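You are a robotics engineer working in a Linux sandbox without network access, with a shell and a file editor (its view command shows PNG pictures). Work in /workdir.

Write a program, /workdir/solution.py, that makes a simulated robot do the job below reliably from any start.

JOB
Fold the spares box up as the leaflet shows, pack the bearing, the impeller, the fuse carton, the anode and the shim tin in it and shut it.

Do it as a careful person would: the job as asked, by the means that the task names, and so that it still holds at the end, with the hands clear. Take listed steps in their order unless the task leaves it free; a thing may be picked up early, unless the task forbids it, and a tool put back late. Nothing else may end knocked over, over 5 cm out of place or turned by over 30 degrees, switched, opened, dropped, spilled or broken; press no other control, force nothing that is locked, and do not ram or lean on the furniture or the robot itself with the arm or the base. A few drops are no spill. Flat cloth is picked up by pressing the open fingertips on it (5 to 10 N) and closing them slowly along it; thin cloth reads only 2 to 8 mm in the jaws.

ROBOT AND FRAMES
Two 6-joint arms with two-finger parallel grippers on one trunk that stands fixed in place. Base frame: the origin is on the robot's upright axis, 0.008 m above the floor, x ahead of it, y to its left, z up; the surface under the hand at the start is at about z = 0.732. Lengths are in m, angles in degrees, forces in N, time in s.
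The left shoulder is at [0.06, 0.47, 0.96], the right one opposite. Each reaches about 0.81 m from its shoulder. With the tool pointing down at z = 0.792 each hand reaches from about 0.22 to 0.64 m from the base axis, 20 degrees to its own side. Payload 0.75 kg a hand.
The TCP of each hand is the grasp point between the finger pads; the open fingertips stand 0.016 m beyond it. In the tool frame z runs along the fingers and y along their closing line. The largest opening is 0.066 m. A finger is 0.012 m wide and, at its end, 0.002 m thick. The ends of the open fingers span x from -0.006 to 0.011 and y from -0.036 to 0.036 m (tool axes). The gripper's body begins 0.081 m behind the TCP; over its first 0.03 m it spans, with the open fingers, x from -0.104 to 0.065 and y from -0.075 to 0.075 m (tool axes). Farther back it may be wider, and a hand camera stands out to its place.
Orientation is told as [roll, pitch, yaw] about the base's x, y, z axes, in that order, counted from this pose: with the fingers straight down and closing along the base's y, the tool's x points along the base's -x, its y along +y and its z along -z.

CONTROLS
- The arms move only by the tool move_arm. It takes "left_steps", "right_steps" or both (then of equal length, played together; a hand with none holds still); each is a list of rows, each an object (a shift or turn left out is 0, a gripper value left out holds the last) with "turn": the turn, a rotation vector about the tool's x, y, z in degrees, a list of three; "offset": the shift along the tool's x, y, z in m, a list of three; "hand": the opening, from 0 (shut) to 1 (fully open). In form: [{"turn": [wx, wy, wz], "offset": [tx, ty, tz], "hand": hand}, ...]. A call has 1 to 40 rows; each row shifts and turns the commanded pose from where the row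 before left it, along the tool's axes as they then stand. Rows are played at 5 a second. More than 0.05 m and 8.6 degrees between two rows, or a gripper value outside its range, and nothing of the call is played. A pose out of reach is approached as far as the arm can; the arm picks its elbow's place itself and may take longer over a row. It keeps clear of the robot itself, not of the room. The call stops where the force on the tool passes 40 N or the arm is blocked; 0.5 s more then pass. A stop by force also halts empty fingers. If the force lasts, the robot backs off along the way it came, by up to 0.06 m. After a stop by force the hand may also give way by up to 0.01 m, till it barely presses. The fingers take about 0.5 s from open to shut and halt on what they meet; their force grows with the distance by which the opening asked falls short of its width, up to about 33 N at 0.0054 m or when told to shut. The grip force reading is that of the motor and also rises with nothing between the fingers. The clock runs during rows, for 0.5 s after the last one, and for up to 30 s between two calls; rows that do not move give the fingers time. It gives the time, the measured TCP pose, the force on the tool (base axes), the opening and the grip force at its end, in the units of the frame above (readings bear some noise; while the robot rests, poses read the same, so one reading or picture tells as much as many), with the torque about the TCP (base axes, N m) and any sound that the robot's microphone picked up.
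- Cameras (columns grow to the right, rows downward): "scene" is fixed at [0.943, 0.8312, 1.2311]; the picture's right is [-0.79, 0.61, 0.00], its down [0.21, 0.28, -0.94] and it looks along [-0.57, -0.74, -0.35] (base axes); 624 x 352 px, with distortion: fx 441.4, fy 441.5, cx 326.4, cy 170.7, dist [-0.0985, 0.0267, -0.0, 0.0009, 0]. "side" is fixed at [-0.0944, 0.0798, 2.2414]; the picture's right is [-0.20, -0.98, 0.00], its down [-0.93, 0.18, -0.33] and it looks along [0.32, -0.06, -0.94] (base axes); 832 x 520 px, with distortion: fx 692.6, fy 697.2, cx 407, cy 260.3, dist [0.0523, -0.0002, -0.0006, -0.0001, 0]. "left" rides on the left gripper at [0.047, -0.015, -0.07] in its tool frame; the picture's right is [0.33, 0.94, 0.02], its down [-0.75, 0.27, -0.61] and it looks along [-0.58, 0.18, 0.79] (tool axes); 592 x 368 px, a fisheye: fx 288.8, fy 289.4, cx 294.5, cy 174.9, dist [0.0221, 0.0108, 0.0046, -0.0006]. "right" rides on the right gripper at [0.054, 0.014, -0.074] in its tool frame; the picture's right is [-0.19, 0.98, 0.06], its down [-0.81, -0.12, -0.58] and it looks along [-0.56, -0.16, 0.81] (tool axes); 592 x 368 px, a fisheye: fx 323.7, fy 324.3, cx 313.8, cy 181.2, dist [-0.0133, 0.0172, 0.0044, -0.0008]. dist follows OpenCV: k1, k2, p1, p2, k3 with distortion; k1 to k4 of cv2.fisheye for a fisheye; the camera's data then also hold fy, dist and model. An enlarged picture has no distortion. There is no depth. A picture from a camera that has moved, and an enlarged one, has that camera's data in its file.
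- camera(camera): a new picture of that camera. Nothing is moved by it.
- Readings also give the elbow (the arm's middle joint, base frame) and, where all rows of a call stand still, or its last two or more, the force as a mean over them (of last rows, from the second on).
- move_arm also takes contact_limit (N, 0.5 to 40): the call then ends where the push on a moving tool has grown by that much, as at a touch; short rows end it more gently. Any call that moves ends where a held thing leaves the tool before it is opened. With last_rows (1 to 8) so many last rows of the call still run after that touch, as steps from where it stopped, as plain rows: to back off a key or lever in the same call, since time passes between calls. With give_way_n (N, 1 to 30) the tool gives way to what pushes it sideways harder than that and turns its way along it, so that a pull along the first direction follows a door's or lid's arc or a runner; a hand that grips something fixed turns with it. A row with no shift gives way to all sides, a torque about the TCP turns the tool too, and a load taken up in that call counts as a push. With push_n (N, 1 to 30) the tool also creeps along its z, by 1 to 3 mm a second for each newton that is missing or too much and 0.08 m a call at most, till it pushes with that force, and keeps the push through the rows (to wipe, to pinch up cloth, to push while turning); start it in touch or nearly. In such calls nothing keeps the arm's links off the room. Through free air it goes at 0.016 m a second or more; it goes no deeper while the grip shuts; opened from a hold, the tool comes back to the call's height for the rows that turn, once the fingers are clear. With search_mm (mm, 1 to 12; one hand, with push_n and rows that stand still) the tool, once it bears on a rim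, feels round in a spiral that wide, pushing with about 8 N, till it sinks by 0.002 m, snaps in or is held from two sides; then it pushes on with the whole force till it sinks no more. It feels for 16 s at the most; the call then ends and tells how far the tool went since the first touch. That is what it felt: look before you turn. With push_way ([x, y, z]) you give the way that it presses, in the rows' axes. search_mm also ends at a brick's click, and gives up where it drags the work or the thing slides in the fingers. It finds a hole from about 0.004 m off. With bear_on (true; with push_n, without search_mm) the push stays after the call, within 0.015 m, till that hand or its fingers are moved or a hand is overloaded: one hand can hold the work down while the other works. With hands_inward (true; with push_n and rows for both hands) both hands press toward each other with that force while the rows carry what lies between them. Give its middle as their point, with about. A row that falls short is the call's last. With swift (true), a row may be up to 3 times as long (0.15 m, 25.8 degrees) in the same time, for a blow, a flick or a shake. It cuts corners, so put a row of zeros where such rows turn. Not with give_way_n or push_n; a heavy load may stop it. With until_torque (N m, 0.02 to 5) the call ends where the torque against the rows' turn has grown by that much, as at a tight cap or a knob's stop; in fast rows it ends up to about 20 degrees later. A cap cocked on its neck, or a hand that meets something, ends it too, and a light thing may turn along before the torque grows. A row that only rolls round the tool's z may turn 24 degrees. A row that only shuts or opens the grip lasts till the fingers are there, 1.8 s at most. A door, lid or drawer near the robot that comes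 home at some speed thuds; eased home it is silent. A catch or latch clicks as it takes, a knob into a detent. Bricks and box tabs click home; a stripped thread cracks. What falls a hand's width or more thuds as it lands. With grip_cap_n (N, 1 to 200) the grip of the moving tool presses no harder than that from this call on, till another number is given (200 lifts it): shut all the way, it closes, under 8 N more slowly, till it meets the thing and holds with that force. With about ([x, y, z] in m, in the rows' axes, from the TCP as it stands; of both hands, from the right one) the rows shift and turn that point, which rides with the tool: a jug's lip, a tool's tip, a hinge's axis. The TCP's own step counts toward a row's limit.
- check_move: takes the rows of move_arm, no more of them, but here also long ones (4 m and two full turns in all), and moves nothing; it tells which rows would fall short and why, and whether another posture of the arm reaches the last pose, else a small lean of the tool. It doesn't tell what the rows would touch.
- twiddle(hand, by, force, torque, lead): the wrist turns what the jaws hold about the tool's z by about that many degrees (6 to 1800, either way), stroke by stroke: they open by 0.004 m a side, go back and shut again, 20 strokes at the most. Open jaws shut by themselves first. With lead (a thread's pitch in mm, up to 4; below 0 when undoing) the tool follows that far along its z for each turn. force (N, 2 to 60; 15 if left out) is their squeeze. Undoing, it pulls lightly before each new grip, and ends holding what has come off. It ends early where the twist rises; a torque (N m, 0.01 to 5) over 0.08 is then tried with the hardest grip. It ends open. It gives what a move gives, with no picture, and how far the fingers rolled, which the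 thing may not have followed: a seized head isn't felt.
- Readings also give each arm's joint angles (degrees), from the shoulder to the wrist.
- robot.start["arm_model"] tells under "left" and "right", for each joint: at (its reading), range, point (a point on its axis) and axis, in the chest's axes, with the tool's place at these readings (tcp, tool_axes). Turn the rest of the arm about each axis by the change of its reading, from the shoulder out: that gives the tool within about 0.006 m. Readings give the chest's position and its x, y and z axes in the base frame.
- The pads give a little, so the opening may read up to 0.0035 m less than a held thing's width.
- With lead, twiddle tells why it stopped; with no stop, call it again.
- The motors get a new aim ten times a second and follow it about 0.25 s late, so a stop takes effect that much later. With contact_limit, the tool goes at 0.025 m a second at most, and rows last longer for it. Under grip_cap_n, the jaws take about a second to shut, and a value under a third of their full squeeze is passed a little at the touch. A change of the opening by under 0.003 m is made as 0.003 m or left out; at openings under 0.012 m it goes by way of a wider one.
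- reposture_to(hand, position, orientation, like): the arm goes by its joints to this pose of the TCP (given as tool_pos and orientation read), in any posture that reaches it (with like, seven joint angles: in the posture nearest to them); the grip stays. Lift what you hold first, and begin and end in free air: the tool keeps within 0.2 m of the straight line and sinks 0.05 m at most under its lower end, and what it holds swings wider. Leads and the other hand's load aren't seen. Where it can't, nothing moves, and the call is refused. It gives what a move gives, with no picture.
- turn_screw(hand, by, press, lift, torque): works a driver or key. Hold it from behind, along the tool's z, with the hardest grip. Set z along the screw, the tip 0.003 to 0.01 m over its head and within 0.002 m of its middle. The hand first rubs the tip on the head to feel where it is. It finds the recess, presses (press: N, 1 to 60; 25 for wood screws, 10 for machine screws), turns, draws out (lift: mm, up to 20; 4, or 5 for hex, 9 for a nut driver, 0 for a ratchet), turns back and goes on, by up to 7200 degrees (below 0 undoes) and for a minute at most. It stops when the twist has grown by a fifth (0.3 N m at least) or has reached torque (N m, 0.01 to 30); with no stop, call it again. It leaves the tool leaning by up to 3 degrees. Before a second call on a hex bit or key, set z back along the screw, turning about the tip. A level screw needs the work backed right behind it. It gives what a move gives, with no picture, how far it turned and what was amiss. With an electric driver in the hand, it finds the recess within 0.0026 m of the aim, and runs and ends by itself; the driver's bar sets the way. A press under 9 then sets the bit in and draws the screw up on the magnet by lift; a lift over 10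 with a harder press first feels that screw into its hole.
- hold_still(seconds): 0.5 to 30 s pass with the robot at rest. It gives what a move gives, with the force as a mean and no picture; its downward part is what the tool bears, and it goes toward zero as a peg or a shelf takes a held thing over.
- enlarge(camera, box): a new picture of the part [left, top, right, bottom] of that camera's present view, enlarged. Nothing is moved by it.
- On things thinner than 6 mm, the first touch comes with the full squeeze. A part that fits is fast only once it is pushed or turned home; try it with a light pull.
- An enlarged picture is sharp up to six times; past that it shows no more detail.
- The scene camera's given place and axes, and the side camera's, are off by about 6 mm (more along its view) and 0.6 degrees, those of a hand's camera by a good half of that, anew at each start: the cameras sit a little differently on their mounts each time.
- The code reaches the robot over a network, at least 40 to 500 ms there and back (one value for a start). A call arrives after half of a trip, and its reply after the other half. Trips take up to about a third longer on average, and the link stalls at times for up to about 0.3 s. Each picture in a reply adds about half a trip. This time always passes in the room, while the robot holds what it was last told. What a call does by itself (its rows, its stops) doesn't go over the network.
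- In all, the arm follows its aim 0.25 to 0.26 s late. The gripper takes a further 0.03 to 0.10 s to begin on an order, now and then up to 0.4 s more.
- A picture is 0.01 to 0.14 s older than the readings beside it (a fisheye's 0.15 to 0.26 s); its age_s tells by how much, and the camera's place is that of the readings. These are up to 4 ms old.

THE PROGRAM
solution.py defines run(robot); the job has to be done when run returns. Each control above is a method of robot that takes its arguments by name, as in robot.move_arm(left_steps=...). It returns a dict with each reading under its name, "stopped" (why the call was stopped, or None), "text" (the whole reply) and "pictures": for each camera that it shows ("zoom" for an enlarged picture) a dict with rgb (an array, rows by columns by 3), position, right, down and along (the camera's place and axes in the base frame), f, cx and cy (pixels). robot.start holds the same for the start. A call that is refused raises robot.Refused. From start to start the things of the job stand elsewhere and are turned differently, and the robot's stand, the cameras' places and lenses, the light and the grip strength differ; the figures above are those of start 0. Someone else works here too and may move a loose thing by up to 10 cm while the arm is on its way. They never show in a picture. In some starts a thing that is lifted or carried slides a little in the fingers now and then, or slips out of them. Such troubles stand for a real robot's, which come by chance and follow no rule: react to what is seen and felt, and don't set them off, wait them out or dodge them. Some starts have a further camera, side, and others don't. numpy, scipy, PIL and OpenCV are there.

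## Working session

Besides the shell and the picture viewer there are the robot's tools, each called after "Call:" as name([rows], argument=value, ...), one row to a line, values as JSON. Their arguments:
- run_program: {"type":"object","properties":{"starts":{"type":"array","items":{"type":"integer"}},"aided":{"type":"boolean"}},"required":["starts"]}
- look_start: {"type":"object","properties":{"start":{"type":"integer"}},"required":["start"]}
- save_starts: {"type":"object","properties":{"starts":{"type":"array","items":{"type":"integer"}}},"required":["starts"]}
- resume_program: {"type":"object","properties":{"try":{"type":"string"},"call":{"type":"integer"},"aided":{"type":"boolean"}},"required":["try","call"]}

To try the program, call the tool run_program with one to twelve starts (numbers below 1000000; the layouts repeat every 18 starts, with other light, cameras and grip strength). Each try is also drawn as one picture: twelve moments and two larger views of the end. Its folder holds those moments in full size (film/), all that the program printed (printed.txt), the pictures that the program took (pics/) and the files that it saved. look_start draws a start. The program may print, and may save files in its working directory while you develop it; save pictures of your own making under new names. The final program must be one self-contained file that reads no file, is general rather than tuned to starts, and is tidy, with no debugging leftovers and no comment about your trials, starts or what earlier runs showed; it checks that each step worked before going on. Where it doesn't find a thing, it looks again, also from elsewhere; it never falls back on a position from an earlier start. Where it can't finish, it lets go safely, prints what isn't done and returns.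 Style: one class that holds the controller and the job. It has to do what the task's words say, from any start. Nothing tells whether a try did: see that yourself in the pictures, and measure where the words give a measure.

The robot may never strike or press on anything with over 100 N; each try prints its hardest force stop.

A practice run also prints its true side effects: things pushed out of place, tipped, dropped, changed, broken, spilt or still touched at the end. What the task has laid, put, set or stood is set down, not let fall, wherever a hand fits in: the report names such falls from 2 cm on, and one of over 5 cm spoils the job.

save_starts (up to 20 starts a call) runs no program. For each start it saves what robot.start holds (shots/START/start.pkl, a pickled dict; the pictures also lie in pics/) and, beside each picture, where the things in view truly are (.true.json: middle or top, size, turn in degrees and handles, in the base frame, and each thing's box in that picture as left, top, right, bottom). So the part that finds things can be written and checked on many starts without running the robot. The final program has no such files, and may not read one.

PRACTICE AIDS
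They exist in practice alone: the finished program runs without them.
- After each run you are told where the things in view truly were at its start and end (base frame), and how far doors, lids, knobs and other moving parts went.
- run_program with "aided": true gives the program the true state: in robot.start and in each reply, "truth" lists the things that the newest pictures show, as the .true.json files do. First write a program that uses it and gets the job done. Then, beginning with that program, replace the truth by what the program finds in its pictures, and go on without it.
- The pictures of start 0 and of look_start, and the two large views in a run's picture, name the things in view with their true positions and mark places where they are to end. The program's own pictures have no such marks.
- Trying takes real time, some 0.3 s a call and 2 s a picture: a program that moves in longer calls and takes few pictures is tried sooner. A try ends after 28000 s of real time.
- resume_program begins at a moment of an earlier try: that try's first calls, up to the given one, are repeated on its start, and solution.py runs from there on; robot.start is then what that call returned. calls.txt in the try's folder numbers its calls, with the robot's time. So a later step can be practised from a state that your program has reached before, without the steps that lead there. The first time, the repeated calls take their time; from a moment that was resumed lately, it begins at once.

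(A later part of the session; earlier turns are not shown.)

```bash
cd /workdir && wc -l src/*.py && cat build.py && cat dev/full.py
```

```text
  383 src/a_head.py
  278 src/a_strokes.py
  240 src/b_motion.py
  223 src/c_see.py
  145 src/d_look.py
  532 src/e_job.py
 1801 total
"""src/*.py -> main.py (and with 'final' -> solution.py)"""
import glob,sys
s=''.join(open(f).read() for f in sorted(glob.glob('/workdir/src/*.py'))).rstrip()+'\n'
open('/workdir/main.py','w').write(s)
if 'final' in sys.argv: open('/workdir/solution.py','w').write(s)
import sys; sys.path.insert(0,'/workdir/dev')
from wrap import *
def run(robot): drive(Dev(robot))
```

```bash
cd /workdir && cat dev/wrap.py && cat dev/lg
```

```text
"""dev subclass: truth logging, checkpoints"""
import sys,pickle,time,traceback; sys.path.insert(0,'/workdir')
from main import *
import main
from PIL import Image
np.set_printoptions(suppress=True,linewidth=200,precision=1)
TN={'left side':'near side','right side':'far side','left front ear':'near front ear','right front ear':'far front ear','left back ear':'near back ear','right back ear':'far back ear','left lid wing':'near wing','right lid wing':'far wing','lid flap':'flap'}
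short=lambda n:''.join(w[0] for w in n.split()) if n not in('far wing','near wing','flap') else {'far wing':'fW','near wing':'nW','flap':'fl'}[n]
class Dev(SparesBox):
    def __init__(s,robot,resume=None):
        super().__init__(robot); s.n=0; s.true={}; s.tt={}; s.cams=robot.start['pictures']
        if resume: s.__dict__.update(pickle.load(open(resume,'rb')))
        s.pics=[]; s.shots=[]; s.t0=time.time(); s.logf=open('log.txt','w'); s.eat(robot.start)
    def log(s,*a): print(*a,file=s.logf,flush=True)
    def eat(s,r):
        s.fresh={}
        for t in r.get('truth') or []:
            s.tt[t['name']]=t
            if 'now' in t: n=t['name'][11:]; s.true[TN.get(n,n)]=s.fresh[TN.get(n,n)]=t['now']
    def err(s):
        t=s.tt.get('spares box')
        if t is None or s.box is None: return ''
        e=apply(inv(s.box),[1000*np.array(t['centre'])])[0]
        return f"@{e[0]:.0f},{e[1]:.0f},{e[2]:.0f},{t['yaw']-yaw(s.box):.0f}"+(f" tilt{t['tilt']}" if t['tilt'] else '')
    def call(s,name,**kw):
        old=dict(s.true); r=super().call(name,**kw); s.n+=1; s.eat(r)
        if name in('move_arm','reposture_to'):
            h=LEFT if 'left_steps' in kw or kw.get('hand')==LEFT else RIGHT
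            fs=[f.name for f in traceback.extract_stack() if f.filename.endswith(('main.py','solution.py')) and f.name not in('call','play','run','attempt','<lambda>','work','go','<genexpr>')]
            extra=[l[:150] for l in r['text'].split('\n') if not l.startswith(('left_','right_','left joints','right joints','time_s','chest','head pan','stops so far')) and l.strip() and 'stopped: None' not in l]
            ch=' '.join(f"{short(k)}{v:.0f}" for k,v in s.fresh.items() if abs(v-old.get(k,0))>=1.5)
            s.log(s.n,h[0],'/'.join(fs[-2:]),s.reached(h)[:3,3].round().astype(int),f"w{s.opening(h):.0f} N{r[h+'_grip_force']:.0f} P{-s.deflection(h)[1]/s.give(h):.0f}" if name=='move_arm' else 'w0 N0 P0',ch,s.err(),*extra)
        return r
    def load_offset(s,*a):
        v=super().load_offset(*a); s.log(f'OFF {v:.0f}'); return v
    def snap(s,h):
        p=super().snap(h); p.update(n=s.n,true=dict(s.true),tt=dict(s.tt),box=s.box,angles=dict(s.angles)); s.pics.append(p); return p
    def true_box(s):
        P=[];W=[]
        for n,p in(('back wall',(0,81.7)),('front wall',(0,-81.8)),('left side',(-96.6,0)),('right side',(96.6,0))):
            t=s.tt.get('spares box '+n)
            if TN.get(n,n) in s.fresh: P.append(p); W.append(t['pivot'][:2])
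        t=s.tt['spares box']; P=np.c_[P+[(0,0)],np.zeros(len(P)+1)]; W=1000*np.array(W+[t['centre'][:2]])
        x=least_squares(lambda x:np.r_[(apply(at(x[0],x[1])@rz(x[2]),P)[:,:2]-W).ravel(),x[2]-t['yaw']],[0,0,0]).x
        return at(x[0],x[1],s.box[2,3])@rz(x[2])
    def sync(s):
        if not s.tt: return
        s.call('hold_still',seconds=.5); s.box=getattr(s,'corr',np.eye(4))@s.true_box(); s.angles.update({k:v for k,v in s.true.items() if k in PANELS})
    def old(s,f):
        d=pickle.load(open(f,'rb')); s.box=d['B'].copy(); s.box[:3,3]*=1000; s.adrift=set(); s.n=d['n']; s.cams=d['cams']
        for h in HANDS:
            for k in('zero','aim','sent'): getattr(s,k)[h]=np.degrees(d[k][h])
            s.way[h]=d['way'][h]; s.trim[h]=np.degrees(d['trim'][h][1]); s.backlash[h]=np.zeros(6)
    def zoom(s,p=(0,50,40),half=220,cam='scene'):
        c=s.cams[cam]; P=np.array([c['right'],c['down'],c['along']])@(apply(s.box,[p])[0]-1000*np.array(c['position'])); u,v=c['cx']+c['f']*P[0]/P[2],c['cy']+c['f']*P[1]/P[2]; H,W=c['rgb'].shape[:2]; a=half/P[2]*c['f']
        s.show(s.call('enlarge',camera=cam,box=[int(max(0,u-a)),int(max(0,v-a*H/W)),int(min(W,u+a)),int(min(H,v+a*H/W))])['pictures']['zoom']['rgb'])
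    def show(s,im):
        s.shots.append(cv2.resize(im,(592,368))); sheet(s.shots,'sheet.png')
    def mark(s,name):
        pickle.dump({k:v for k,v in s.__dict__.items() if k not in('robot','pics','logf','pictures','shots')},open(name+'.pkl','wb'))
        if name=='end': pickle.dump([{k:v for k,v in p.items() if k not in('card','top','clear')} for p in s.pics],open('pics.pkl','wb'))
        s.log('MARK',name,s.n,f"t={s.reply['time_s']:.0f} real={time.time()-s.t0:.0f}")
    def report(s,e): s.log('FAIL',s.i,e); print(s.i,str(e)[:45]); s.zoom()
    def spare(s,n): t=s.tt[n]; return s.corr@at(*1000*np.array(t['centre'][:2]),s.box[2,3]-1.5)@rz(t['yaw'])
    def seek(s,names,*a):
        if s.tt and not hasattr(s,'corr'): s.call('hold_still',seconds=.5); s.corr=s.box@inv(s.true_box())
        n=len(s.pics); r=super().seek(names,*a); s.log('SEEK',r,len(s.pics)-n,list(s.spares)); return r
    def detect(s,p,n):
        sc,pl=super().detect(p,n)
        if sc>.55 or s.i: s.log(f"DET {n} {sc:.2f}",(inv(s.spare(n))@pl)[:2,3].round() if n in s.tt else '',f"pic{p['n']}")
        return sc,pl
    def estimate(s,P,exp):
        P[0].update(exp=dict(exp),count=len(P)); t=time.time(); q=super().estimate(P,exp); e=to_vector(inv(s.corr@s.true_box())@s.box)[[0,1,5]].round().astype(int) if s.tt else ''
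        s.log(f'{s.n} LOOK q{q:.2f} {time.time()-t:.0f}s',e,' '.join(f"{short(n)}{s.angles[n]:.0f}/{s.true.get(n,0):.0f}" for n in PANELS if n in exp or abs(s.angles[n]-s.true.get(n,s.angles[n]))>10)); return q
def drive(s,first=0,last=99):
    try:
        for s.i,(task,*step) in list(enumerate(s.steps()))[first:last]:
            if not s.attempt(*step): print('gave up'); return
            s.mark(f's{s.i}')
        if last>19: s.let_go(); s.park(RIGHT); s.park(LEFT); print('DONE')
    except Exception: s.log(traceback.format_exc()); print(traceback.format_exc()[-200:])
    finally: s.mark('end')
def load(run,k,name):
    """offline: state + pictures"""
    import glob,os
    d=glob.glob(f'/workdir/runs/{run:03d}_start{k}')[0]; s=Dev.__new__(Dev); s.__dict__.update(pickle.load(open(f'{d}/{name}.pkl','rb'))); s.logf=sys.stdout; s.outcomes=[{}]; s.loose=[]; s.__dict__.setdefault('stand',{h:np.eye(4) for h in HANDS})
    s.pics=pickle.load(open(d+'/pics.pkl','rb')); s.dir=d; s.table=None if run<62 else s.table; s.random=np.random.default_rng(0); s.lenses={h:s.label(next(p for p in s.pics if p['hand']==h)) for h in HANDS if any(p['hand']==h for p in s.pics)}; return s
def overlay(s,p,box=None,angles=None):
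    im=p['rgb'].copy(); view=inv(s.camera(p))@(s.box if box is None else box)
    for c in prisms(view,s.angles if angles is None else angles):
        c=c[len(c)//2:]; pts=np.linspace(c,np.roll(c,-1,0),8,axis=1).reshape(-1,3); cv2.polylines(im,[(project(p,pts)*8).astype('i4')],True,(0,0,255),1,cv2.LINE_AA,3)
    if 'edges' in p:
        for e,c in zip(p['edges'],((255,0,0),(0,255,0))):
            for u,v in project(p,e[:,0]).round().astype(int): im[max(v-1,0):v+1,max(u-1,0):u+1]=c
    if s.leaflet is not None:
        c=apply(inv(s.camera(p))@s.leaflet@ry(30),[(0,-210,0),(0,210,0),(0,210,300),(0,-210,300)]); pts=np.linspace(c,np.roll(c,-1,0),20,axis=1).reshape(-1,3); cv2.polylines(im,[(project(p,pts)*8).astype('i4')],True,(255,0,255),1,cv2.LINE_AA,3)
    return im
def sheet(ims,name='/tmp/m.png',n=3,scale=1):
    ims=[cv2.resize(i,None,fx=scale,fy=scale,interpolation=cv2.INTER_AREA) for i in ims]; ims+=[ims[0]*0]*(-len(ims)%n)
    Image.fromarray(np.vstack([np.hstack(ims[k:k+n]) for k in range(0,len(ims),n)])).save(name)
SURV={0:60,3:60,8:60,9:60,**{k:61 for k in(1,2,4,5,6,7,10,11,12)}}
def surv(k):
    s=load(SURV[k],k,'s0'); s.all=s.pics; s.pics=[p for p in s.pics if p['n']<=s.n]; return s
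def why(s,h,paths,o=JAWS,box=None):
    """per variant: worst pose and limiting term"""
    for v in paths:
        q=s.postures(h,(s.box if box is None else box)@v); g,r=balls(h,q,o); c=apply(s.stand[h],g); cm=balls(h,q-s.zero[h],o)[0]; z=c[...,2]-s.box[2,3]; rd=q-s.zero[h]
        T={'plate':beyond(cm,*PLATE)-18-r,'turret':np.maximum(norm((cm-SHOULDER[h])[...,:2])-TURRET[0],cm[...,2]-TURRET[1])-r,'top':np.where(np.arange(len(r))<8,999,z)-r,'scene':s.scene_distance(c)-r,'joint':3*np.minimum(rd-JOINT_LOW,JOINT_HIGH-rd),'other':s.gap_to_other(h,g,r)[:,None]-10,'wrap':150-np.abs(np.diff(q,axis=0))}
        T.update({n:np.maximum(norm(c[...,:2]-p[:2,3])-28,z-21)-r for n,p in s.spares.items()})
        print(' '.join(f"{k}{tuple(int(i) for i in np.unravel_index(a.argmin(),a.shape))}={a.min():.0f}" for k,a in T.items() if a.min()<8) or 'ok',end=' | ')
    print()
#!/usr/bin/env python3
# lg RUN START [from to] [regex]: compact log; box error only when it changes
import sys,re
a=sys.argv; lo,hi=(int(a[3]),int(a[4])) if len(a)>4 else (0,99999); last=None; n=0
for l in open(f'/workdir/runs/{int(a[1]):03d}_start{a[2]}/log.txt'):
    l=re.sub(r'stops so far: \d+, the hardest at \d+ N','',l); l=re.sub(r'stopped in row.*held.*','(lost)',l); l=re.sub(r' \(\w+ hand\): the force on the tool passed its limit at (\d+ N).*',r' \1',l)
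    l=re.sub(r'(left|right) joints allow.*?(?=stopped|heard|$)','',l); l=re.sub(r'head pan[^]]*\]','',l); l=re.sub(r' +',' ',l).replace('[ ','[').strip(); m=re.match(r'\d+',l); n=int(m[0]) if m else n
    e=re.search(r' @(\S+)',l); moved=False
    if e:
        v=[float(x) for x in e[1].split(',')]; moved=last is None or max(abs(x-y) for x,y in zip(v,last))>1.5
        if moved: last=v
        else: l=l.replace(e[0],'')
    if re.search(r'(travel|anchor|rise) \[[^]]*\] w\d+ N\S+ P\S+$',l) or not lo<=n<=hi: continue
    if len(a)>5 and not re.search(a[5],l): continue
    print(l[:140])
```

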